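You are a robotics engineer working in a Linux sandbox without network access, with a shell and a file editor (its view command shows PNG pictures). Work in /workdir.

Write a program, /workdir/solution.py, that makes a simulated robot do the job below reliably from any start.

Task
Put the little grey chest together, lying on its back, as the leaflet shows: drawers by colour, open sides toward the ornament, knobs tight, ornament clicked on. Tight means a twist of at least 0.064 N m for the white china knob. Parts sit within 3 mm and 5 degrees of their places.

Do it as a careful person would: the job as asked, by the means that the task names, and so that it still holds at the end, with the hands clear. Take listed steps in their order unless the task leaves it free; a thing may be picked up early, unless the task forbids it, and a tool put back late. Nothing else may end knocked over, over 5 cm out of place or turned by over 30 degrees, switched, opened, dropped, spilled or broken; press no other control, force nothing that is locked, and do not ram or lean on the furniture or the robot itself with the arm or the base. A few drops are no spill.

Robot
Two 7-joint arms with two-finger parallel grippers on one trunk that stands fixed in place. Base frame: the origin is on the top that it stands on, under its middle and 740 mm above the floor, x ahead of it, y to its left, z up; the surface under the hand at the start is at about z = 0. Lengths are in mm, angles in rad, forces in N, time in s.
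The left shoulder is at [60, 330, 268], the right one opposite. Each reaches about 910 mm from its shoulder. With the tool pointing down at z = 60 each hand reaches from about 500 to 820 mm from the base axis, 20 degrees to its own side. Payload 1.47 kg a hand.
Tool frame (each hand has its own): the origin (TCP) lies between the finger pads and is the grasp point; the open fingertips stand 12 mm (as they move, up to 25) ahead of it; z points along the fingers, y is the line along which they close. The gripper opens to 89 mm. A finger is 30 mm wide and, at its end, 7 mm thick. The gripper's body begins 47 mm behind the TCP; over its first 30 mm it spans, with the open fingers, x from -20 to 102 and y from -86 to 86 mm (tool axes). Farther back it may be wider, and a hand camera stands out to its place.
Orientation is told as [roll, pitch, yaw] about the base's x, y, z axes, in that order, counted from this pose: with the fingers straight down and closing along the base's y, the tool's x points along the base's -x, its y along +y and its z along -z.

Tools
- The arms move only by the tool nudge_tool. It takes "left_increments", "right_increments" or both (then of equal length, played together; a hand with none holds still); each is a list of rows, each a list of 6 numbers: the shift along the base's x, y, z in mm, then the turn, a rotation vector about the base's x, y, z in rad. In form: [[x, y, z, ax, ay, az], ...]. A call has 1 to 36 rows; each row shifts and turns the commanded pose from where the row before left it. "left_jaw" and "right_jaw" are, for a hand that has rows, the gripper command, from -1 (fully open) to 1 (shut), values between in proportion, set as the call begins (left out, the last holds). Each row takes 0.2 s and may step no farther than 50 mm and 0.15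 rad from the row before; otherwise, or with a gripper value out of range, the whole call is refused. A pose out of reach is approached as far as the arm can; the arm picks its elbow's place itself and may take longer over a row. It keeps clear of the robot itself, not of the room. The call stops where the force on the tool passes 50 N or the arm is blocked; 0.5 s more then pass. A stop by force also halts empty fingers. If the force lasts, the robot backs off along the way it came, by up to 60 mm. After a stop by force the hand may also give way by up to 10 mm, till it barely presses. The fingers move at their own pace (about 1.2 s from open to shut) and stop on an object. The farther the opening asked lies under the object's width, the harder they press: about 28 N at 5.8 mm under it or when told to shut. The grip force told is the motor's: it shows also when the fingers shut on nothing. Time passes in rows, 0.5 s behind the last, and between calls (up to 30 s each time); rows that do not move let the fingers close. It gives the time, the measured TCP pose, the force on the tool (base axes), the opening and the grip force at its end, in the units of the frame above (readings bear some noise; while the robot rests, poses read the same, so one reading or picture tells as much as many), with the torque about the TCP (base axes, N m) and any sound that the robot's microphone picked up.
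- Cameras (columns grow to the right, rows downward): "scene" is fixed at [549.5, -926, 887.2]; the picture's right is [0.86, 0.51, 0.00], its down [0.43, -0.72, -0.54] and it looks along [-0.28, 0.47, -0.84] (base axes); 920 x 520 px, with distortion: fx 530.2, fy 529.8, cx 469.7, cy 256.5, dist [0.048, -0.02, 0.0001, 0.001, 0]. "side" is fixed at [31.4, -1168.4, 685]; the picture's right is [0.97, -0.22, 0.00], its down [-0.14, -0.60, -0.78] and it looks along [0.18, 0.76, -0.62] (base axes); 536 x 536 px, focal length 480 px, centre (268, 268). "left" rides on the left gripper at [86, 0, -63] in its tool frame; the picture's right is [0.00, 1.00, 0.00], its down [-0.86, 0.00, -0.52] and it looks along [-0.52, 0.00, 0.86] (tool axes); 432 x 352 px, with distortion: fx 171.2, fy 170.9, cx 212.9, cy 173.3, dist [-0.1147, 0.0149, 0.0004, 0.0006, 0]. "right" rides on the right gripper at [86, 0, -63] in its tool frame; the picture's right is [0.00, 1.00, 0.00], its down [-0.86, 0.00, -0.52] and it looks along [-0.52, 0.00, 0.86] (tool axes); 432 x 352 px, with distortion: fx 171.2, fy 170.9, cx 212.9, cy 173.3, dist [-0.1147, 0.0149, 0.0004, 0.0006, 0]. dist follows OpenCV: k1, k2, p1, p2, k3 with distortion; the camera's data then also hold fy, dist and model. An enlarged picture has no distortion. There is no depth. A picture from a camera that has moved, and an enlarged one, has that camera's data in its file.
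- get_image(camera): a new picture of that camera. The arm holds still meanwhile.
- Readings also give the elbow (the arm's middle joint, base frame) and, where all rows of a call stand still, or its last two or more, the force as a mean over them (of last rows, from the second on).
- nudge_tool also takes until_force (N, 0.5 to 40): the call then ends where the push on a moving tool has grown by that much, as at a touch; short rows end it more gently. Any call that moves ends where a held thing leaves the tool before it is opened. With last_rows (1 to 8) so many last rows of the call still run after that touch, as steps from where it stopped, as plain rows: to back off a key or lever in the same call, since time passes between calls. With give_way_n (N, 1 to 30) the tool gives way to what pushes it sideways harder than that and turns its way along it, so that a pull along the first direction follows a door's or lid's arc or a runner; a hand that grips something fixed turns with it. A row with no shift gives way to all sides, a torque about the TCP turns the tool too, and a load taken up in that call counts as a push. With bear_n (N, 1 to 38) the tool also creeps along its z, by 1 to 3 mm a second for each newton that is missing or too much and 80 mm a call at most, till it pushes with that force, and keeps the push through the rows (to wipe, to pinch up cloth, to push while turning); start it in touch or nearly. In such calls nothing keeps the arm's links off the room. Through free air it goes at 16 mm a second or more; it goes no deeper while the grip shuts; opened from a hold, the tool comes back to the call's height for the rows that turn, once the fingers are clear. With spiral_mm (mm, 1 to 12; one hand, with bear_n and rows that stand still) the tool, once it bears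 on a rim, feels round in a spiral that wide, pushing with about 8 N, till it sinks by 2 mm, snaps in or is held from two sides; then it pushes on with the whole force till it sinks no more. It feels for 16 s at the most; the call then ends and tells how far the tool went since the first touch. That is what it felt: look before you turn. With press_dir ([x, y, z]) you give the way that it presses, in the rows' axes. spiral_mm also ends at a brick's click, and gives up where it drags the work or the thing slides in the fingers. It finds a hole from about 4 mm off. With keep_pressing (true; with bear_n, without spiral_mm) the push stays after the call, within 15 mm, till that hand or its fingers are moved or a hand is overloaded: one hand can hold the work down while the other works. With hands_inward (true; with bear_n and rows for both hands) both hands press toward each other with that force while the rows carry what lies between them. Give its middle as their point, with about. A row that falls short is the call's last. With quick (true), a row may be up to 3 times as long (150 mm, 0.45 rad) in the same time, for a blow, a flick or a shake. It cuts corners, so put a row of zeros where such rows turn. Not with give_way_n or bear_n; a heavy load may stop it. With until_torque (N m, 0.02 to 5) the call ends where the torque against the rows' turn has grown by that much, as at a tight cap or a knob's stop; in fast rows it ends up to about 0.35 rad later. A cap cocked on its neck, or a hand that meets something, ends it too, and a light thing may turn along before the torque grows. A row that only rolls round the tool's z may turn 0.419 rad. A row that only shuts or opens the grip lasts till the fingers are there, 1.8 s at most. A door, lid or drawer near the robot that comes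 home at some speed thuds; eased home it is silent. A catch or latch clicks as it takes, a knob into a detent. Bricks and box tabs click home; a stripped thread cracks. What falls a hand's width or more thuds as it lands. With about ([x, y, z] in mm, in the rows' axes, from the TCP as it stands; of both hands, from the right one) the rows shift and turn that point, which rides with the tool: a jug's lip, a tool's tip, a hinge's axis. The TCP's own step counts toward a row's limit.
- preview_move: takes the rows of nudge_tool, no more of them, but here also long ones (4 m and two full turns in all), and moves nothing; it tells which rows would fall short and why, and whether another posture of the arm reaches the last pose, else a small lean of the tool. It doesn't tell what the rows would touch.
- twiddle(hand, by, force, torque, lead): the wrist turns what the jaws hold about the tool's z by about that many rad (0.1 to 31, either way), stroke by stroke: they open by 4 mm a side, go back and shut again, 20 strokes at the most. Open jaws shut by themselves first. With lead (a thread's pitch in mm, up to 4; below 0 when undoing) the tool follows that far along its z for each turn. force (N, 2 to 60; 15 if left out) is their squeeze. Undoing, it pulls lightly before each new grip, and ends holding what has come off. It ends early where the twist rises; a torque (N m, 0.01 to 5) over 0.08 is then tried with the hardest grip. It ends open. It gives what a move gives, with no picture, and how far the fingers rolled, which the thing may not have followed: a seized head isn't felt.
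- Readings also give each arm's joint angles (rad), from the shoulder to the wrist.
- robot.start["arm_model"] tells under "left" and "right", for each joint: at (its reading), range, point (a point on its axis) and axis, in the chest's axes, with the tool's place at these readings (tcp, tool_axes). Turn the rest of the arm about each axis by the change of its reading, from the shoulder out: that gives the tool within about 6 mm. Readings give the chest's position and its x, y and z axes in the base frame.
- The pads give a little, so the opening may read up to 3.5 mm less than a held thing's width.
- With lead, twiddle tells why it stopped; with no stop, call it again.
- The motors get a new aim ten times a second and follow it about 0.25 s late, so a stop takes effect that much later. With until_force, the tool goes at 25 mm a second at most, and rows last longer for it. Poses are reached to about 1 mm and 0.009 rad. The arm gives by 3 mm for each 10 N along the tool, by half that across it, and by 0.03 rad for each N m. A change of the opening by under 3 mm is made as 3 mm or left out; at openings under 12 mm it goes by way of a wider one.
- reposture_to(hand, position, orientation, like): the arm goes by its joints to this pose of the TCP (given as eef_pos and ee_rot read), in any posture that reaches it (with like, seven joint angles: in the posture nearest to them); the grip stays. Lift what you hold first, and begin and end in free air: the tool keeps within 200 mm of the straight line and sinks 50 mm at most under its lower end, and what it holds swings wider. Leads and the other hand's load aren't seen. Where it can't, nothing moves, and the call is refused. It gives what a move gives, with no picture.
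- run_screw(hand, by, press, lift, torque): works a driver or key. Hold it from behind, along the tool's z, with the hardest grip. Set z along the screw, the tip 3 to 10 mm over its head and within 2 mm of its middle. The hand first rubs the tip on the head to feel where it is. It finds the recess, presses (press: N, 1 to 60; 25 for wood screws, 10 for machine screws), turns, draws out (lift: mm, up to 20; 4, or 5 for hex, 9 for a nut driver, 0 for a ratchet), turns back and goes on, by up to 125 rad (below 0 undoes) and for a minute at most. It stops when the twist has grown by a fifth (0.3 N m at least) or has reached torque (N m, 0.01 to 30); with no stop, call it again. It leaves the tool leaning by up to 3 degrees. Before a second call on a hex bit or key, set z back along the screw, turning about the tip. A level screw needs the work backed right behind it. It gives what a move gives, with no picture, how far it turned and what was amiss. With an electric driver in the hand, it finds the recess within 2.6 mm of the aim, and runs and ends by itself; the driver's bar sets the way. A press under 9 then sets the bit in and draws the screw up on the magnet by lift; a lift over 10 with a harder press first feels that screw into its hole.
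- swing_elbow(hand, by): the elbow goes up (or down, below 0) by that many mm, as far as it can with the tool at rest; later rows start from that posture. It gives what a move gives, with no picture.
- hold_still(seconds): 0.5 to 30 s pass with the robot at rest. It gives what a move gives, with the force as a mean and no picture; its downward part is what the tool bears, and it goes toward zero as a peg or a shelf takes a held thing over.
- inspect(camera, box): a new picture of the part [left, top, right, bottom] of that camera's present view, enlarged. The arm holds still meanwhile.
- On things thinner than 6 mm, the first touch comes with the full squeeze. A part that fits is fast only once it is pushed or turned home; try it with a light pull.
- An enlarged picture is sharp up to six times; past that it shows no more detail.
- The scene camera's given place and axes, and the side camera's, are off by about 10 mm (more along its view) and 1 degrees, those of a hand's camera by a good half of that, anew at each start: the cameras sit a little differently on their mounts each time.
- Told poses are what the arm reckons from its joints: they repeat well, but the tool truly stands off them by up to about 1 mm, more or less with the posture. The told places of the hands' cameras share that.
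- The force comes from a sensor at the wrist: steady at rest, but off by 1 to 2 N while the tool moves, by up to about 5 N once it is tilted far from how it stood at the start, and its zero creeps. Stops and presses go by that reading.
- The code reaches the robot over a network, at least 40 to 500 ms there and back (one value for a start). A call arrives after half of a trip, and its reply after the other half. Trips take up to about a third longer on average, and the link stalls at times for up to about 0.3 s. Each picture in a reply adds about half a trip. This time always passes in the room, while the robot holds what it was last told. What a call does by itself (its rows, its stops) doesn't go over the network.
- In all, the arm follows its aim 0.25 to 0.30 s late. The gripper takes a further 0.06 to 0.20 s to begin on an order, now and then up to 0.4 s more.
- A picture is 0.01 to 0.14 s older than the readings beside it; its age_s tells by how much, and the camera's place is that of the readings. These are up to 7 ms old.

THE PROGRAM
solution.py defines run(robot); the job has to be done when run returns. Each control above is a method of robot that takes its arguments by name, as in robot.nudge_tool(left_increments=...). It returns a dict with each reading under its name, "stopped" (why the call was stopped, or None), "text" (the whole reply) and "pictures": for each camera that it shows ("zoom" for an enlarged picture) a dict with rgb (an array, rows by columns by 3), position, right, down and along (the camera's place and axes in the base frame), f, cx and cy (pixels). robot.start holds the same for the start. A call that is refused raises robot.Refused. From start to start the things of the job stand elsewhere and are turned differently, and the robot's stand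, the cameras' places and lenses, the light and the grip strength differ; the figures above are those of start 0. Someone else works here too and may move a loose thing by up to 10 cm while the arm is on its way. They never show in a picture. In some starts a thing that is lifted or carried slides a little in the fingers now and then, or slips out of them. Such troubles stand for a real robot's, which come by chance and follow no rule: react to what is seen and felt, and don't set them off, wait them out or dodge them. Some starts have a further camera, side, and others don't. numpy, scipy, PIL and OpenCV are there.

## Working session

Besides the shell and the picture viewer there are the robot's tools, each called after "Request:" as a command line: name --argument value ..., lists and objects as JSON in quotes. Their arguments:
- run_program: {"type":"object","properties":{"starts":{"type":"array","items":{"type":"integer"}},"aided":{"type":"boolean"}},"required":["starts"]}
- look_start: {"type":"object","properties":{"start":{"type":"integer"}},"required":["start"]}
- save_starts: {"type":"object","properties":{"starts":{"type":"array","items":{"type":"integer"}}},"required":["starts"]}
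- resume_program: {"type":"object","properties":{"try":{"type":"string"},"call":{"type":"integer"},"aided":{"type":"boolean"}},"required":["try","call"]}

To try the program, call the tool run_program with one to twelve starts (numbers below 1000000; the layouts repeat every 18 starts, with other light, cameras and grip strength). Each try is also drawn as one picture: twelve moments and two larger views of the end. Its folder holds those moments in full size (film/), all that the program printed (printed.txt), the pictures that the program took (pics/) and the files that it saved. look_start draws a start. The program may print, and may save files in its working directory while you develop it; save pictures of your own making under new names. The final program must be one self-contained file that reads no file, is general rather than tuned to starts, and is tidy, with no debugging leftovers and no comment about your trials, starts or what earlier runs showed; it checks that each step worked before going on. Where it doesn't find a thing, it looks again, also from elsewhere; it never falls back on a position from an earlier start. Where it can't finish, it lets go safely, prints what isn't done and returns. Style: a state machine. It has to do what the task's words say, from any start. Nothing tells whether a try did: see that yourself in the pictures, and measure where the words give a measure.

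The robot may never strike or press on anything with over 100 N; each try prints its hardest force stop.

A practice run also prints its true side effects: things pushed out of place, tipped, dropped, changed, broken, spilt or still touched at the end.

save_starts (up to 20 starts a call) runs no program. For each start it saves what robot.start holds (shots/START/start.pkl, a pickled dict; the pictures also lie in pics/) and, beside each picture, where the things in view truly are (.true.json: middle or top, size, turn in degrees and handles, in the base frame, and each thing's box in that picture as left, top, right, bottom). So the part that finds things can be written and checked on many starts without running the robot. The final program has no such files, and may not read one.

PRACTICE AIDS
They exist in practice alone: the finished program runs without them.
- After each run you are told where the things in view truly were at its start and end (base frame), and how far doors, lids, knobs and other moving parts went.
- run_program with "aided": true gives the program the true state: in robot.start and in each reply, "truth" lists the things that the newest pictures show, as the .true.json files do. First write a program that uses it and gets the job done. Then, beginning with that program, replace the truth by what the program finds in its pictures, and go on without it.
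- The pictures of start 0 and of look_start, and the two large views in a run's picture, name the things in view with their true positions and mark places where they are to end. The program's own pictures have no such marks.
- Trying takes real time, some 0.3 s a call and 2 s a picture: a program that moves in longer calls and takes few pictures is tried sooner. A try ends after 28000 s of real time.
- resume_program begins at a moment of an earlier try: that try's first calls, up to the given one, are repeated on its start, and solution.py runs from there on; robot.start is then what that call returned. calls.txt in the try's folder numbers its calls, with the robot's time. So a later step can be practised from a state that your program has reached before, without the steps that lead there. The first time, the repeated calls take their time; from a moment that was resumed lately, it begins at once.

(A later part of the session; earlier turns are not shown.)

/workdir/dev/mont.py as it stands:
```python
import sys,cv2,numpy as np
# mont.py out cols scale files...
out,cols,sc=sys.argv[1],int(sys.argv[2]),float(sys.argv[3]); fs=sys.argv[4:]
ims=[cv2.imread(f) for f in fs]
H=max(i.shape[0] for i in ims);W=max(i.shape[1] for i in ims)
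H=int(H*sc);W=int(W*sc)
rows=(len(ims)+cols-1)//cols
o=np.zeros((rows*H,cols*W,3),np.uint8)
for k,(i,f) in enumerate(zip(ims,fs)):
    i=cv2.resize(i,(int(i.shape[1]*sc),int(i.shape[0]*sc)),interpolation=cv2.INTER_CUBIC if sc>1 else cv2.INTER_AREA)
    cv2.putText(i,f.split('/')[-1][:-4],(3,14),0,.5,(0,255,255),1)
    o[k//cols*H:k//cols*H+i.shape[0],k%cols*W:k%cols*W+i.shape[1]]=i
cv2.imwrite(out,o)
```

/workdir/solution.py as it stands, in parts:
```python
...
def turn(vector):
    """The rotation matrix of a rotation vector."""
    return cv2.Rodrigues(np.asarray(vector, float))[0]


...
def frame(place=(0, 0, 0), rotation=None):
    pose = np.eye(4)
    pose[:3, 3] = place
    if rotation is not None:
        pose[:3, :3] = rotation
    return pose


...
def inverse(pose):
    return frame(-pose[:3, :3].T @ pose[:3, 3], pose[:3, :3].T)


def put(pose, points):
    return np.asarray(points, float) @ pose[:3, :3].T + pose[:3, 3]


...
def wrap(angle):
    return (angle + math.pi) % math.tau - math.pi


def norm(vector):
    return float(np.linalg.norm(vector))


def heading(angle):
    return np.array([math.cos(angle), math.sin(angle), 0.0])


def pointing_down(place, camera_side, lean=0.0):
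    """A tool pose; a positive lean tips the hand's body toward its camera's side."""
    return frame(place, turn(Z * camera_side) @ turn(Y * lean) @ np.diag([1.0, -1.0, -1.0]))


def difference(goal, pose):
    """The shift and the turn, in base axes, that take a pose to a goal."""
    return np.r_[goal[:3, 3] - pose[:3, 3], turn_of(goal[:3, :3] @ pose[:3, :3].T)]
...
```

Request:
run_program --starts '[10]'

```text
start 10: the program ran to its end; ended at 89 s after 40 calls; force stops 0; side effects: none; picture: runs/013_start10/film.png
truly, at the start (base frame, mm): little grey chest middle [318.0, 32.0, 39.0], turned -89.0 degrees; long divider middle [423.0, -205.0, 41.0], turned -96.0 degrees; short divider middle [344.0, -197.0, 41.0], turned -96.0 degrees; short divider middle [384.0, -201.0, 41.0], turned -96.0 degrees; small pink drawer middle [428.0, 203.0, 40.0], turned -84.0 degrees; small yellow drawer middle [121.0, 143.0, 40.0], turned -125.0 degrees; small green drawer middle [382.0, 346.0, 40.0], turned -40.0 degrees; small teal drawer middle [533.0, 303.0, 40.0], turned -11.0 degrees; small blue drawer middle [293.0, 302.0, 40.0], turned 157.0 degrees; small purple drawer middle [325.0, 217.0, 40.0], turned -157.0 degrees; white china knob middle [90.0, -46.0, 13.0], turned -140.0 degrees; white china knob middle [34.0, -112.0, 13.0], turned -1.0 degrees; white china knob middle [226.0, -281.0, 13.0], turned -146.0 degrees; white china knob middle [181.0, -59.0, 13.0], turned 103.0 degrees; white china knob middle [182.0, -130.0, 13.0], turned 87.0 degrees; white china knob middle [373.0, -312.0, 13.0], turned -17.0 degrees
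truly, at the end (base frame, mm): little grey chest middle [318.0, 32.0, 39.0], turned -89.0 degrees; long divider middle [423.0, -205.0, 41.0], turned -96.0 degrees; short divider middle [344.0, -197.0, 41.0], turned -96.0 degrees; short divider middle [384.0, -201.0, 41.0], turned -96.0 degrees; small pink drawer middle [428.0, 203.0, 40.0], turned -84.0 degrees; small yellow drawer middle [121.0, 143.0, 40.0], turned -125.0 degrees; small green drawer middle [382.0, 346.0, 40.0], turned -40.0 degrees; small teal drawer middle [533.0, 303.0, 40.0], turned -11.0 degrees; small blue drawer middle [293.0, 302.0, 40.0], turned 157.0 degrees; small purple drawer middle [325.0, 217.0, 40.0], turned -157.0 degrees; white china knob middle [90.0, -46.0, 13.0], turned -140.0 degrees; white china knob middle [34.0, -112.0, 13.0], turned -1.0 degrees; white china knob middle [226.0, -281.0, 13.0], turned -146.0 degrees; white china knob middle [181.0, -59.0, 13.0], turned 103.0 degrees; white china knob middle [182.0, -130.0, 13.0], turned 87.0 degrees; white china knob middle [373.0, -312.0, 13.0], turned -17.0 degrees
 -0.02  0.22  0.    0.14 -0.   -0.22] fk [ 0.1  0.2 -0.1] None
r300 z300 a-1.9 dt 4.6 err [-0.4  0.3  0.3] [ 0.005 -0.002  0.001] q [-1.9  -0.62  0.    2.38  0.    1.38 -0.  ] dq [ 0.06 -0.   -0.04 -0.   -0.03  0.    0.03] fk [ 0.3  0.  -0. ] None
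r400 z330 a0 dt 3.2 err [ 0.8  0.3 -0.1] [0.004 0.002 0.004] q [-0.   -0.27  0.    2.03  0.    1.38 -0.  ] dq [-0.    0.    0.01  0.   -0.   -0.    0.  ] fk [-0.5  1.  -0.2] None
r400 z330 a0.9 q [ 0.9  -0.27  0.    2.03  0.    1.38 -0.  ] REFUSED it found no way there; nothing moved
r400 z330 a1.4 dt 3.7 err [0.7 0.3 0.2] [-0.005  0.    -0.002] q [ 1.4  -0.27  0.    2.03  0.    1.38 -0.  ] dq [-0.06  0.    0.04 -0.    0.02  0.   -0.01] fk [-0.  -0.3 -0.4] None
r300 z330 a1.5 dt 2.4 err [ 0.5  0.1 -0.2] [-0.003 -0.002 -0.   ] q [ 1.5  -0.61  0.    2.29  0.    1.46 -0.  ] dq [-0.05  0.    0.03 -0.    0.02  0.   -0.02] fk [ 0.3  0.1 -0.2] None
r400 z330 a-1.5 dt 4.4 err [-0.2  0.4 -0.2] [-0.001 -0.006  0.002] q [-1.5  -0.27  0.    2.03  0.    1.38 -0.  ] dq [ 0.05  0.   -0.04 -0.   -0.01  0.01  0.01] fk [ 0.3  0.1 -0.3] None
r700 z100 a-1.9 dt 3.1 err [ 1.3 -0.4  0.1] [0.    0.002 0.003] q [-1.9   1.    0.    0.9  -0.    1.25 -0.  ] dq [ 0.03 -0.   -0.05  0.    0.05 -0.   -0.02] fk [-0.7  0.   0.7] None
r720 z100 a-1.9 dt 2.3 err [ 0.6 -0.3  0.5] [0.    0.    0.003] q [-1.9   1.26  0.    0.43 -0.    1.46 -0.  ] dq [ 0.01 -0.01 -0.05  0.02  0.05 -0.01 -0.01] fk [ 0.2 -0.1 -0.1] None
r740 z60 a-1.9 no ik
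r400 z300 a-1.9 dt 2.9 err [-0.2  0.3  0. ] [ 0.    -0.002 -0.004] q [-1.9  -0.27  0.    2.11  0.    1.3  -0.  ] dq [ 0.09 -0.   -0.08 -0.   -0.02  0.    0.02] fk [ 0.2 -0.2  0.5] None
clock: 85.6
left_eef_pos: [380.8, 89.9, 307.6]
left_ee_rot: [0.0, 0.002, 0.0]
left_force: [0.3, 0.2, -0.2]
left_ft_torque: [-0.02, 0.05, 0.0]
left_width: 88.7
left_gripper_force: 0.0
left_joint angles: [0.845, -0.271, -0.178, 2.087, -0.049, 1.321, -2.457]
left_elbow: [48.0, 356.9, 563.7]
right_eef_pos: [-69.6, -708.1, 299.8]
right_ee_rot: [0.0, 0.004, -1.225]
right_force: [-0.1, 0.2, 0.2]
right_ft_torque: [-0.03, -0.03, 0.0]
right_width: 88.7
right_gripper_force: 0.1
right_joint angles: [-2.121, -0.271, 0.194, 2.11, 0.052, 1.302, 2.419]
right_elbow: [84.1, -311.0, 564.1]
right joints allow a turn about the tool's z of: [0.698, -5.585]
chest position: [-0.0, 0.1, 268.0]
chest axes: [[1.0, 0.0, 0.0], [0.0, 1.0, 0.0], [0.0, 0.0, 1.0]]
88.7 [-1.539, -0.281, -0.316, 2.108, -0.087, 1.306, -2.382] [-69.0, -708.3, 299.9]
real time 58 calls 40
```

```bash
cd /workdir; head -n 34 runs/013_start10/printed.txt | cut -c1-260; python - <<'E'
import json
for l in open('runs/013_start10/log.jsonl'):
    d=json.loads(l); print(d['n'],d['name'],d['dt'],d['reply'].get('clock'),end=' | ')
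E
ls runs/013_start10/pics; python dev/mont.py v/a.png 2 2 runs/013_start10/pics/*right.png
```

```text
r400 z200 s0 dt 5.3 err [-0.5  0.1 -0.1] [-0.002  0.002  0.001] q [-1.9  -0.2   0.    2.34  0.    1.   -0.  ] dq [-0.02 -0.    0.01  0.    0.   -0.   -0.  ] fk [0.4 0.2 0.3] None
r400 z200 s3 dt 4.3 err [-0.1  0.   0.2] [0.002 0.    0.002] q [-1.9  -0.2   0.    2.34  0.    1.   -3.  ] dq [ 0.12 -0.   -0.12 -0.   -0.03  0.    0.02] fk [ 0.4 -0.1  0.1] None
r400 z200 s3.3 dt 7.5 err [ 0.3 -0.2  0.1] [-0.004  0.003  0.005] q [-1.9  -0.2   0.    2.34  0.    1.    2.98] dq [-0.03 -0.    0.03 -0.    0.    0.   -0.  ] fk [-0.   0.3  0.5] None
r400 z100 s1.5 dt 6.0 err [ 0.  -0.3  0.1] [-0.005  0.001  0.002] q [-1.9  -0.02  0.    2.47 -0.    0.69 -1.5 ] dq [ 0.27  0.   -0.26 -0.01 -0.    0.01  0.  ] fk [ 0.4 -0.1  0.3] None
r260 z100 s0 dt 2.6 err [0.2 0.  0.4] [-0.004  0.003 -0.003] q [-1.9  -0.54  0.    2.94  0.    0.74 -0.  ] dq [-0.01 -0.01  0.02  0.    0.02 -0.   -0.01] fk [-0.  -0.   0.4] None
r230 z100 s0 dt 1.1 err [0.2 0.4 0.2] [-0.002  0.005  0.001] q [-1.9  -0.7   0.    3.03  0.    0.81 -0.  ] dq [ 0.01 -0.01 -0.02  0.01 -0.01 -0.    0.01] fk [-0.1 -0.3  0.2] None
r215 z100 s0 dt 1.0 err [0.4 0.5 0.1] [-0.002  0.003 -0.001] q [-1.9  -0.79  0.    3.07  0.    0.86 -0.  ] dq [ 0.01 -0.01 -0.02  0.01 -0.02  0.    0.01] fk [-0.   0.3 -0.4] None
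r200 z100 s0 dt 1.1 err [0.6 0.6 0.2] [-0.002  0.003 -0.001] q [-1.9  -0.89  0.    3.11  0.    0.92 -0.  ] dq [ 0.01 -0.01 -0.02  0.01 -0.02  0.    0.01] fk [-0.1  0.  -0.1] None
r190 z100 s0 dt 1.0 err [ 0.1 -0.   0.2] [-0.002  0.003 -0.001] q [-1.9  -0.97  0.    3.14  0.    0.97 -0.  ] dq [ 0.01 -0.01 -0.02  0.   -0.02  0.    0.01] fk [ 0.  -0.1  0. ] None
r200 z160 s0 dt 1.2 err [ 0.4  0.1 -0.2] [0.002 0.002 0.001] q [-1.9  -1.02  0.    2.98  0.    1.18 -0.  ] dq [ 0.03 -0.   -0.02  0.   -0.02  0.    0.02] fk [ 0.3  0.6 -0.3] None
r180 z200 s0 dt 1.1 err [-0.1 -0.2 -0.5] [ 0.002  0.002 -0.001] q [-1.9  -1.16  0.    2.91  0.    1.38 -0.  ] dq [ 0.02 -0.   -0.01  0.   -0.01 -0.    0.01] fk [ 0.   0.2 -0.1] None
r150 z250 s0 dt 1.2 err [-0.1  0.   0.2] [0.002 0.003 0.001] q [-1.9  -1.27  0.    2.8   0.    1.62 -0.  ] dq [ 0.05 -0.   -0.02  0.   -0.03  0.    0.04] fk [-0.   0.2 -0.2] None
r230 z35 s0 dt 2.3 err [-0.4  0.3  0.4] [ 0.002 -0.002  0.001] q [-1.9  -0.38  0.    3.09  0.    0.44 -0.  ] dq [ 0.03 -0.   -0.04 -0.   -0.04  0.    0.02] fk [ 0.2 -0.8  0.2] None
r260 z35 s0 dt 1.1 err [ 0.3 -0.1  0. ] [ 0.    -0.002  0.001] q [-1.9  -0.26  0.    2.99  0.    0.41 -0.  ] dq [-0.01  0.    0.01  0.    0.    0.   -0.  ] fk [ 0.   0.7 -0.3] None
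r230 z100 s3 dt 4.2 err [ 0.3 -0.4  0.3] [ 0.    -0.002 -0.002] q [-1.9  -0.7   0.    3.03  0.    0.81 -3.  ] dq [-0. -0.  0.  0. -0.  0.  0.] fk [-0.2  0.8 -0.2] None
r300 z200 s0 dt 4.3 err [0.3 0.4 0.3] [0.    0.002 0.001] q [-1.9  -0.57  0.    2.64  0.    1.07 -0.  ] dq [-0.02 -0.    0.02  0.    0.01  0.   -0.01] fk [ 0.1  0.4 -0.4] None
sw0.5 r200 dt 1.5 err [-0.1  0.3 -0.5] [0.    0.004 0.001] q [-2.27 -0.96  0.5   3.09  0.49  1.   -0.34] dq [ 0.05  0.01 -0.06  0.01 -0.06 -0.02  0.04] fk [-0.   0.   0.2] None
sw0.5 r170 q [-2.23 -1.21  0.5   3.18  0.51  1.18 -0.35] REFUSED it found no way there; nothing moved
sw0.5 r140 q [-2.19 -1.54  0.5   3.25  0.5   1.44 -0.34] REFUSED it found no way there; nothing moved
sw1.0 r200 q [-2.73 -1.34  1.    3.03  0.98  1.4  -0.74] REFUSED it found no way there; nothing moved
sw1.0 r170 q [-2.7  -1.62  1.    3.11  1.    1.64 -0.77] REFUSED it found no way there; nothing moved
sw1.0 r140 q [-2.67 -1.95  1.    3.17  0.99  1.94 -0.8 ] REFUSED it found no way there; nothing moved
sw1.5 r200 no ik
sw1.5 r170 no ik
sw1.5 r140 no ik
back dt 2.6 err [-0.5 -0.2  0. ] [ 0.002 -0.002 -0.001] q [-1.9  -0.57  0.    2.64  0.    1.07 -0.  ] dq [-0.02  0.    0.02 -0.    0.01  0.   -0.01] fk [ 0.3  0.1 -0.2] None
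flip r200 dt 5.4 err [ 0.2 -0.  -0.2] [-0.003  0.     0.001] q [-1.9  -0.17  0.    2.64 -3.14 -0.68  3.14] dq [-0.34 -0.01  0.3   0.    0.09 -0.   -0.12] fk [ 0.   0.6 -0.1] None
flip r170 dt 1.0 err [ 0.5 -0.  -0.1] [-0.002  0.002  0.003] q [-1.9  -0.28  0.    2.74 -3.14 -0.68  3.14] dq [-0.33 -0.02  0.26  0.01  0.12 -0.   -0.17] fk [ 0.4  0.4 -0.3] None
flip r140 dt 1.1 err [ 0.2 -0.6 -0.3] [-0.002  0.002  0.001] q [-1.9  -0.39  0.    2.84 -3.14 -0.7   3.14] dq [-0.32 -0.02  0.22  0.    0.14 -0.   -0.22] fk [ 0.1  0.2 -0.1] None
r300 z300 a-1.9 dt 4.6 err [-0.4  0.3  0.3] [ 0.005 -0.002  0.001] q [-1.9  -0.62  0.    2.38  0.    1.38 -0.  ] dq [ 0.06 -0.   -0.04 -0.   -0.03  0.    0.03] fk [ 0.3  0.  -0. ] None
r400 z330 a0 dt 3.2 err [ 0.8  0.3 -0.1] [0.004 0.002 0.004] q [-0.   -0.27  0.    2.03  0.    1.38 -0.  ] dq [-0.    0.    0.01  0.   -0.   -0.    0.  ] fk [-0.5  1.  -0.2] None
r400 z330 a0.9 q [ 0.9  -0.27  0.    2.03  0.    1.38 -0.  ] REFUSED it found no way there; nothing moved
r400 z330 a1.4 dt 3.7 err [0.7 0.3 0.2] [-0.005  0.    -0.002] q [ 1.4  -0.27  0.    2.03  0.    1.38 -0.  ] dq [-0.06  0.    0.04 -0.    0.02  0.   -0.01] fk [-0.  -0.3 -0.4] None
r300 z330 a1.5 dt 2.4 err [ 0.5  0.1 -0.2] [-0.003 -0.002 -0.   ] q [ 1.5  -0.61  0.    2.29  0.    1.46 -0.  ] dq [-0.05  0.    0.03 -0.    0.02  0.   -0.02] fk [ 0.3  0.1 -0.2] None
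0 start 0 0.0 | 1 reposture_to 2.79 5.3 | 2 reposture_to 2.72 9.6 | 3 reposture_to 3.81 17.1 | 4 reposture_to 3.64 23.1 | 5 reposture_to 2.21 25.7 | 6 reposture_to 0.79 26.8 | 7 reposture_to 0.55 27.8 | 8 reposture_to 0.58 28.9 | 9 reposture_to 1.23 29.9 | 10 reposture_to 0.72 31.1 | 11 reposture_to 0.6 32.2 | 12 reposture_to 0.63 33.4 | 13 reposture_to 1.2 35.7 | 14 reposture_to 1.21 36.8 | 15 reposture_to 2.22 41.0 | 16 reposture_to 3.13 45.3 | 17 reposture_to 0.82 46.8 | 18 reposture_to 0.64 None | 19 reposture_to 0.17 None | 20 reposture_to 0.15 None | 21 reposture_to 0.16 None | 22 reposture_to 0.19 None | 23 reposture_to 0.98 49.4 | 24 reposture_to 2.84 54.8 | 25 reposture_to 1.1 55.8 | 26 reposture_to 0.58 56.9 | 27 reposture_to 2.42 61.5 | 28 reposture_to 2.17 64.7 | 29 reposture_to 0.15 None | 30 get_image 1.4 None | 31 reposture_to 1.77 68.4 | 32 get_image 1.76 None | 33 reposture_to 1.23 70.8 | 34 get_image 0.81 None | 35 reposture_to 2.36 75.2 | 36 reposture_to 2.1 78.3 | 37 reposture_to 1.16 80.6 | 38 reposture_to 2.11 83.5 | 39 nudge_tool 1.05 85.6 | 40 nudge_tool 1.79 88.7 | 000_left.json
000_left.png
000_right.json
000_right.png
000_scene.json
000_scene.png
000_side.json
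000_side.png
039_right.json
039_right.png
042_right.json
042_right.png
044_right.json
044_right.png
```

View /workdir/v/a.png

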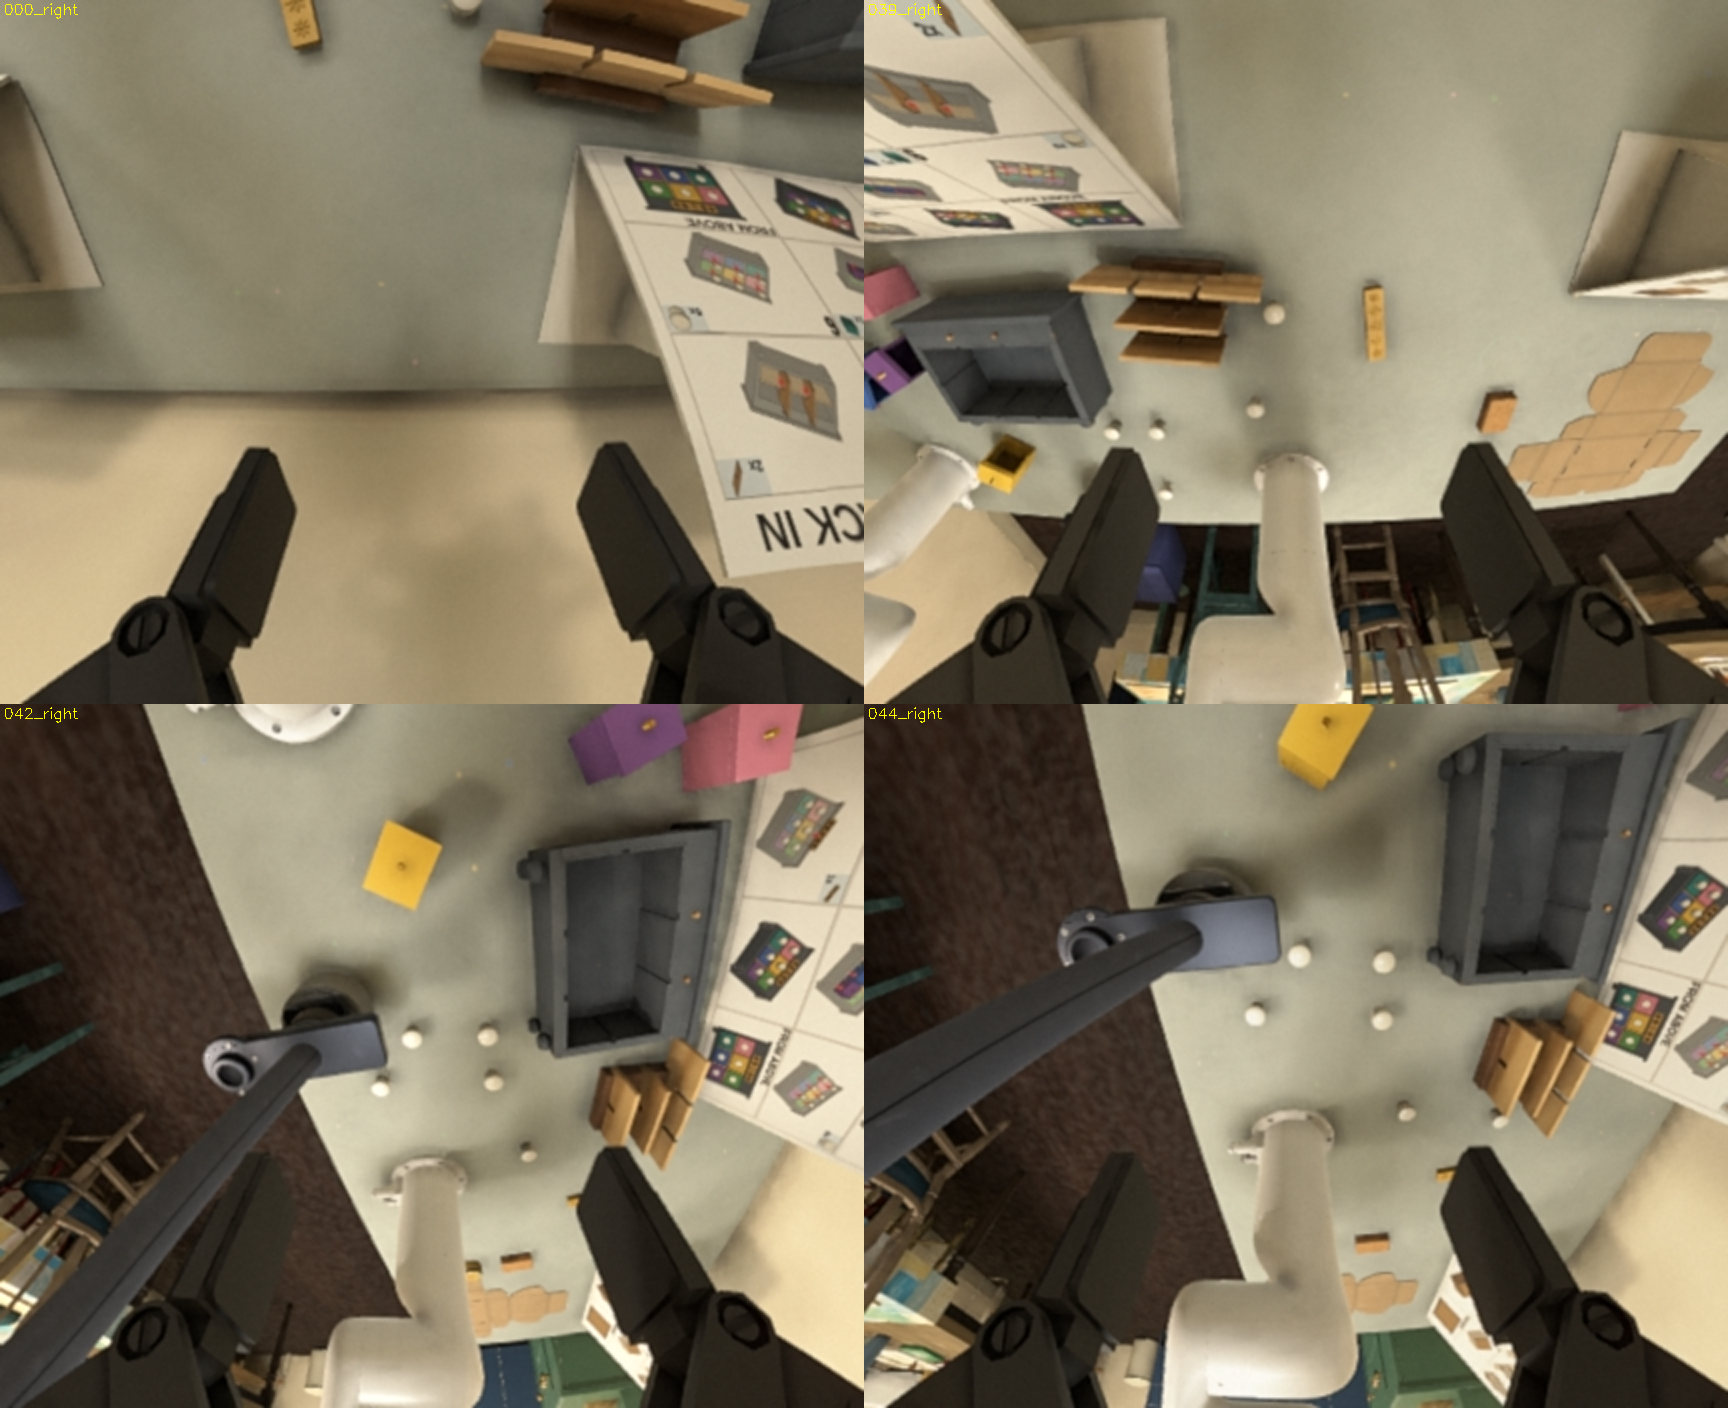

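```bash
cd /workdir
cat > src/00_head.py <<'E'
"""Puts the little grey chest together as its leaflet shows.

Lengths are in mm, angles in rad, forces in N; poses are 4 x 4 matrices in the base frame.
"""

import itertools
import math
from dataclasses import dataclass, field

import cv2
import numpy as np
from scipy import ndimage
from scipy.spatial.transform import Rotation
E
cat > src/20_arm.py <<'E'


# ---------------------------------------------------------------- the arms

class Setback(Exception):
    """A step did not work out; the message tells what was seen or felt."""


@dataclass
class Block:
    """A box that the arms keep clear of."""
    pose: np.ndarray
    low: tuple
    high: tuple

    def distance(self, points):
        local = put(inverse(self.pose), points)
        out = np.maximum(self.low - local, local - self.high)
        return np.linalg.norm(np.maximum(out, 0), axis=1) + np.minimum(out.max(axis=1), 0)


def fingertips_ahead(width):
    """How far the fingertips stand ahead of the TCP; the fingers swing on 55 mm links."""
    return math.sqrt(55 ** 2 - (width / 2 - 8.9) ** 2) - 29.44


def hand_balls(width):
    """Balls (x, y, z, radius) in the tool frame that fill the hand and its camera."""
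    tip, half = fingertips_ahead(width), width / 2
    balls = [(86, 0, -69, 22), (62, 0, -98, 16), (0, 0, -78, 34), (0, 0, -115, 50), (0, 0, -170, 48)]
    for side in (-1, 1):
        for x in (-11.5, 0, 11.5):
            balls += [(x, side * (half + 3.5), tip - back, 3.5) for back in (3.5, 10)]
            balls += [(x * 0.8, side * (half + 5.5), tip - back, 5.5) for back in (19, 28)]
        balls += [(x, side * (half + 9), tip - 42, 10) for x in (-6, 6)]
        balls += [(0, side * (half + 14), tip - 58, 17), (0, side * (half / 2 + 42), -68, 21)]
    return np.array(balls)


def between(start, end, count, radius):
    return np.c_[np.linspace(start, end, count), np.full(count, radius)]


def gap_between(balls, others):
    apart = np.linalg.norm(balls[:, None, :3] - others[None, :, :3], axis=2)
    return (apart - balls[:, None, 3] - others[None, :, 3]).min()


class Arm:
    """One arm: its readings, its kinematics and its plain moves."""

    # The forearm's roll picks the posture; rolled over, the hand gets close to its own base.
    ROLLS = (0.0, 0.3, -0.3, 2.65, -2.65)

    def __init__(self, robot, name):
        self.robot, self.name, self.reply = robot, name, robot.start
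        model = robot.start["arm_model"][name]
        trunk = frame(robot.start["chest position"], np.array(robot.start["chest axes"]).T)
        self.rest = np.array(model["at"], float)
        self.low, self.high = np.array(model["range"], float).T
        self.points = put(trunk, model["point"])
        self.axes = np.array(model["axis"], float) @ trunk[:3, :3].T
        self.axes /= np.linalg.norm(self.axes, axis=1, keepdims=True)
        self.tool = trunk @ frame(model["tcp"], Rotation.from_matrix(np.array(model["tool_axes"]).T).as_matrix())
        self.base = self.points[0] * [1, 1, 0]
        self.side = np.sign(self.base[1])
        self.column = between(self.base + 20 * Z, self.points[0], 7, 52)

    def reading(self, what):
        return np.array(self.reply[f"{self.name}_{what}"], float)

    @property
    def pose(self):
        rotation = Rotation.from_euler("xyz", self.reading("ee_rot")).as_matrix()
        return frame(self.reading("eef_pos"), rotation * [-1, 1, -1])

    @property
    def joints(self):
        return self.reading("joint angles")

    @property
    def width(self):
        return float(self.reading("width"))

    def forward(self, joints):
        """The tool's pose and each joint's point and axis at these joint angles."""
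        rotation, place, points, axes = np.eye(3), np.zeros(3), [], []
        for point, axis, angle in zip(self.points, self.axes, joints - self.rest):
            points.append(rotation @ point + place)
            axes.append(rotation @ axis)
            rotation = rotation @ turn(axis * angle)
            place = points[-1] - rotation @ point
        return frame(place, rotation) @ self.tool, np.array(points), np.array(axes)

    def solve(self, goal, roll, seed=None):
        """Joint angles for a tool pose with this roll of the forearm, or None."""
        if seed is None:
            out = goal[:3, 3] - 150 * goal[:3, 2] - self.base
            bearing = math.atan2(out[1], out[0]) * self.axes[0, 2]
            swivel = -0.9 * np.sign(roll)
            rolled_over = (bearing - swivel, -0.4, swivel, 2.6, roll, -0.7, 0)
            seed = np.array(rolled_over if abs(roll) > 2 else (bearing, -0.1, 0, 2.0, roll, 1.0, 0), float)
            pose, _, axes = self.forward(seed)
            seed[6] += difference(goal, pose)[3:] @ axes[6]
        joints, free = np.array(seed), [0, 1, 2, 3, 5, 6]
        for _ in range(30):
            pose, points, axes = self.forward(joints)
            error = difference(goal, pose) * [1, 1, 1, 300, 300, 300]
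            if norm(error) < 0.3:
                joints[[0, 2, 6]] = wrap(joints[[0, 2, 6]])
                inside = (joints > self.low + 0.03) & (joints < self.high - 0.03)
                return joints if inside.all() and joints[3] > 0.35 else None
            slope = np.hstack([np.cross(axes, pose[:3, 3] - points), axes * 300])[free]
            step = np.linalg.solve(slope @ slope.T + 25 * np.eye(6), slope @ error)
            joints[free] += step / max(1, 2 * abs(step).max())
        return None

    def balls(self, joints, width):
        """Balls round the hand, and balls round the links above it."""
        pose, points, _ = self.forward(joints)
        hand = hand_balls(width)
        hand[:, :3] = put(pose, hand[:, :3])
        links = [between(points[1], points[2], 5, 70), between(points[3], points[4], 6, 65),
                 between(points[5], pose[:3, 3] - 235 * pose[:3, 2], 2, 52)]
        return hand, np.vstack(links)

    def call(self, control, **arguments):
        self.reply = getattr(self.robot, control)(**arguments)
        return self.reply

    def rows(self, rows, opening=None, **options):
        """Plays rows of increments; an opening in mm, if given, is set as they begin."""
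        options[f"{self.name}_increments"] = np.asarray(rows, float).tolist()
        if opening is not None:
            options[f"{self.name}_jaw"] = float(np.clip(1 - opening / 44.4, -1, 1))
        return self.call("nudge_tool", **options)

    def move(self, goal, step=20.0, **options):
        """Goes straight to a pose in rows of at most this step."""
        whole = difference(goal, self.pose)
        count = math.ceil(max(norm(whole[:3]) / step, norm(whole[3:]) / 0.12, 1))
        return self.rows([whole / min(count, 36)] * min(count, 36), **options)

    def set_opening(self, opening):
        return self.rows([np.zeros(6)], opening)

    def reposture(self, joints, goal=None):
        goal = self.forward(joints)[0] if goal is None else goal
        angles = Rotation.from_matrix(goal[:3, :3] * [-1, 1, -1]).as_euler("xyz")
        return self.call("reposture_to", hand=self.name, position=goal[:3, 3].tolist(),
                         orientation=angles.tolist(), like=joints.tolist())
E
cat > dev/build.py <<'E'
import sys,glob
parts=sorted(glob.glob('/workdir/src/*.py'))
mode=sys.argv[1] if len(sys.argv)>1 else 'dev'
txt=''.join(open(p).read() for p in parts)
open('/workdir/dev/lib.py','w').write(txt)
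for extra in sys.argv[2:]: txt+='\n'+open(extra).read()
if mode=='dev': txt+=open('/workdir/dev/wrap.py').read()
compile(txt,'solution.py','exec')
if mode!='lib': open('/workdir/solution.py','w').write(txt)
print(len(txt.splitlines()),'lines')
E
cat > dev/p2.py <<'E'
def run(robot):
    arms=[Arm(robot,n) for n in ('left','right')]
    def go(a,T):
        for roll in a.ROLLS:
            q=a.solve(T,roll)
            if q is not None: break
        try:
            r=a.reposture(q,T)
            if r['stopped']: print(r['stopped'])
        except robot.Refused as e: print(a.name,T[:3,3],q.round(2),e)
    def park(a): go(a,pointing_down(a.base+heading(1.7*a.side)*300+Z*330,1.7*a.side))
    for a in arms:
        p=a.pose[:3,3]; a.move(frame([min(p[0],400),p[1],340],a.pose[:3,:3]),40); park(a)
    robot.get_image(camera='scene')
    for a in arms:
        s=a.side
        for x,y,side in [(240,580,math.pi),(380,700,0),(380,380,0),(380,90,0),(250,130,math.pi)]:
            go(a,pointing_down((x,y*s,330),side)); robot.get_image(camera=a.name)
        go(a,pointing_down((350,400*s,330),0)); park(a)
E
python dev/build.py dev dev/p2.py; python - <<'E'
import sys; sys.path.insert(0,'/workdir/dev')
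from lib import *
import pickle,time
class R: start=pickle.load(open('/workdir/shots/6/start.pkl','rb'))
for n in ('left','right'):
    a=Arm(R,n); t=time.time()
    for r,z in [(110,37),(140,37),(140,200),(200,37),(200,200),(260,37),(400,100),(700,100)]:
        print(n,r,z,[None if q is None else q.round(1).tolist() for q in [a.solve(pointing_down(a.base+heading(.3)*r+Z*z,.3),roll) for roll in (0,.3,2.65,-2.65)]])
    print(time.time()-t)
E
```

```text
278 lines
left 110 37 [None, None, [0.6, -0.4, -0.6, 3.0, 2.6, -0.5, -2.4], [-1.2, -0.4, 0.6, 3.0, -2.6, -0.5, 2.4]]
left 140 37 [None, None, [0.8, -0.3, -0.8, 2.9, 2.6, -0.5, -2.4], [-1.4, -0.3, 0.8, 2.9, -2.6, -0.5, 2.4]]
left 140 200 [[-0.3, -1.4, -0.0, 3.0, 0.0, 1.6, 0.0], [-0.8, -1.5, 0.3, 3.0, 0.3, 1.6, -0.4], [0.9, -0.9, -0.6, 2.7, 2.6, -1.3, -2.2], [-1.5, -0.9, 0.6, 2.7, -2.6, -1.3, 2.2]]
left 200 37 [None, None, [1.4, -0.2, -1.5, 2.7, 2.6, -0.5, -2.5], [-2.0, -0.2, 1.5, 2.7, -2.6, -0.5, 2.5]]
left 200 200 [[-0.3, -1.0, -0.0, 2.9, 0.0, 1.3, 0.0], [-0.7, -1.1, 0.3, 2.9, 0.3, 1.4, -0.3], [0.9, -0.7, -0.8, 2.5, 2.6, -1.2, -2.4], [-1.5, -0.7, 0.8, 2.5, -2.6, -1.2, 2.4]]
left 260 37 [[-0.3, -0.3, -0.0, 3.0, 0.0, 0.4, 0.0], [-0.7, -0.3, 0.5, 3.0, 0.3, 0.4, -0.2], [2.0, -0.3, -2.1, 2.5, 2.6, -0.5, -2.6], [-2.6, -0.3, 2.1, 2.5, -2.6, -0.5, 2.6]]
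left 400 100 [[-0.3, -0.0, -0.0, 2.5, 0.0, 0.7, 0.0], [-1.8, -0.2, 1.5, 2.5, 0.3, 0.7, -0.2], [2.2, -0.5, -2.3, 1.9, 2.6, -0.9, -2.7], [-2.8, -0.5, 2.3, 1.9, -2.6, -0.9, 2.7]]
left 700 100 [[-0.3, 1.0, 0.0, 0.9, 0.0, 1.2, 0.0], [-0.1, 1.0, -0.3, 0.9, 0.3, 1.3, -0.1], None, None]
0.08016657829284668
right 110 37 [None, None, [1.2, -0.4, -0.6, 3.0, 2.6, -0.5, -2.4], [-0.6, -0.4, 0.6, 3.0, -2.6, -0.5, 2.4]]
right 140 37 [None, None, [1.4, -0.3, -0.8, 2.9, 2.6, -0.5, -2.4], [-0.8, -0.3, 0.8, 2.9, -2.6, -0.5, 2.4]]
right 140 200 [[0.3, -1.4, 0.0, 3.0, 0.0, 1.6, 0.0], [-0.2, -1.5, 0.3, 3.0, 0.3, 1.6, -0.4], [1.5, -0.9, -0.6, 2.7, 2.6, -1.3, -2.2], [-0.9, -0.9, 0.6, 2.7, -2.6, -1.3, 2.2]]
right 200 37 [None, None, [2.0, -0.2, -1.5, 2.7, 2.6, -0.5, -2.5], [-1.4, -0.2, 1.5, 2.7, -2.6, -0.5, 2.5]]
right 200 200 [[0.3, -1.0, 0.0, 2.9, 0.0, 1.3, 0.0], [-0.1, -1.1, 0.3, 2.9, 0.3, 1.4, -0.3], [1.5, -0.7, -0.8, 2.5, 2.6, -1.2, -2.4], [-0.9, -0.7, 0.8, 2.5, -2.6, -1.2, 2.4]]
right 260 37 [[0.3, -0.3, 0.0, 3.0, 0.0, 0.4, 0.0], [-0.1, -0.3, 0.5, 3.0, 0.3, 0.4, -0.2], [2.6, -0.3, -2.1, 2.5, 2.6, -0.5, -2.6], [-2.0, -0.3, 2.1, 2.5, -2.6, -0.5, 2.6]]
right 400 100 [[0.3, -0.0, 0.0, 2.5, 0.0, 0.7, 0.0], [-1.2, -0.2, 1.5, 2.5, 0.3, 0.7, -0.2], [2.8, -0.5, -2.3, 1.9, 2.6, -0.9, -2.7], [-2.2, -0.5, 2.3, 1.9, -2.6, -0.9, 2.7]]
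right 700 100 [[0.3, 1.0, 0.0, 0.9, 0.0, 1.2, 0.0], [0.5, 1.0, -0.3, 0.9, 0.3, 1.3, -0.1], None, None]
0.07262945175170898
```

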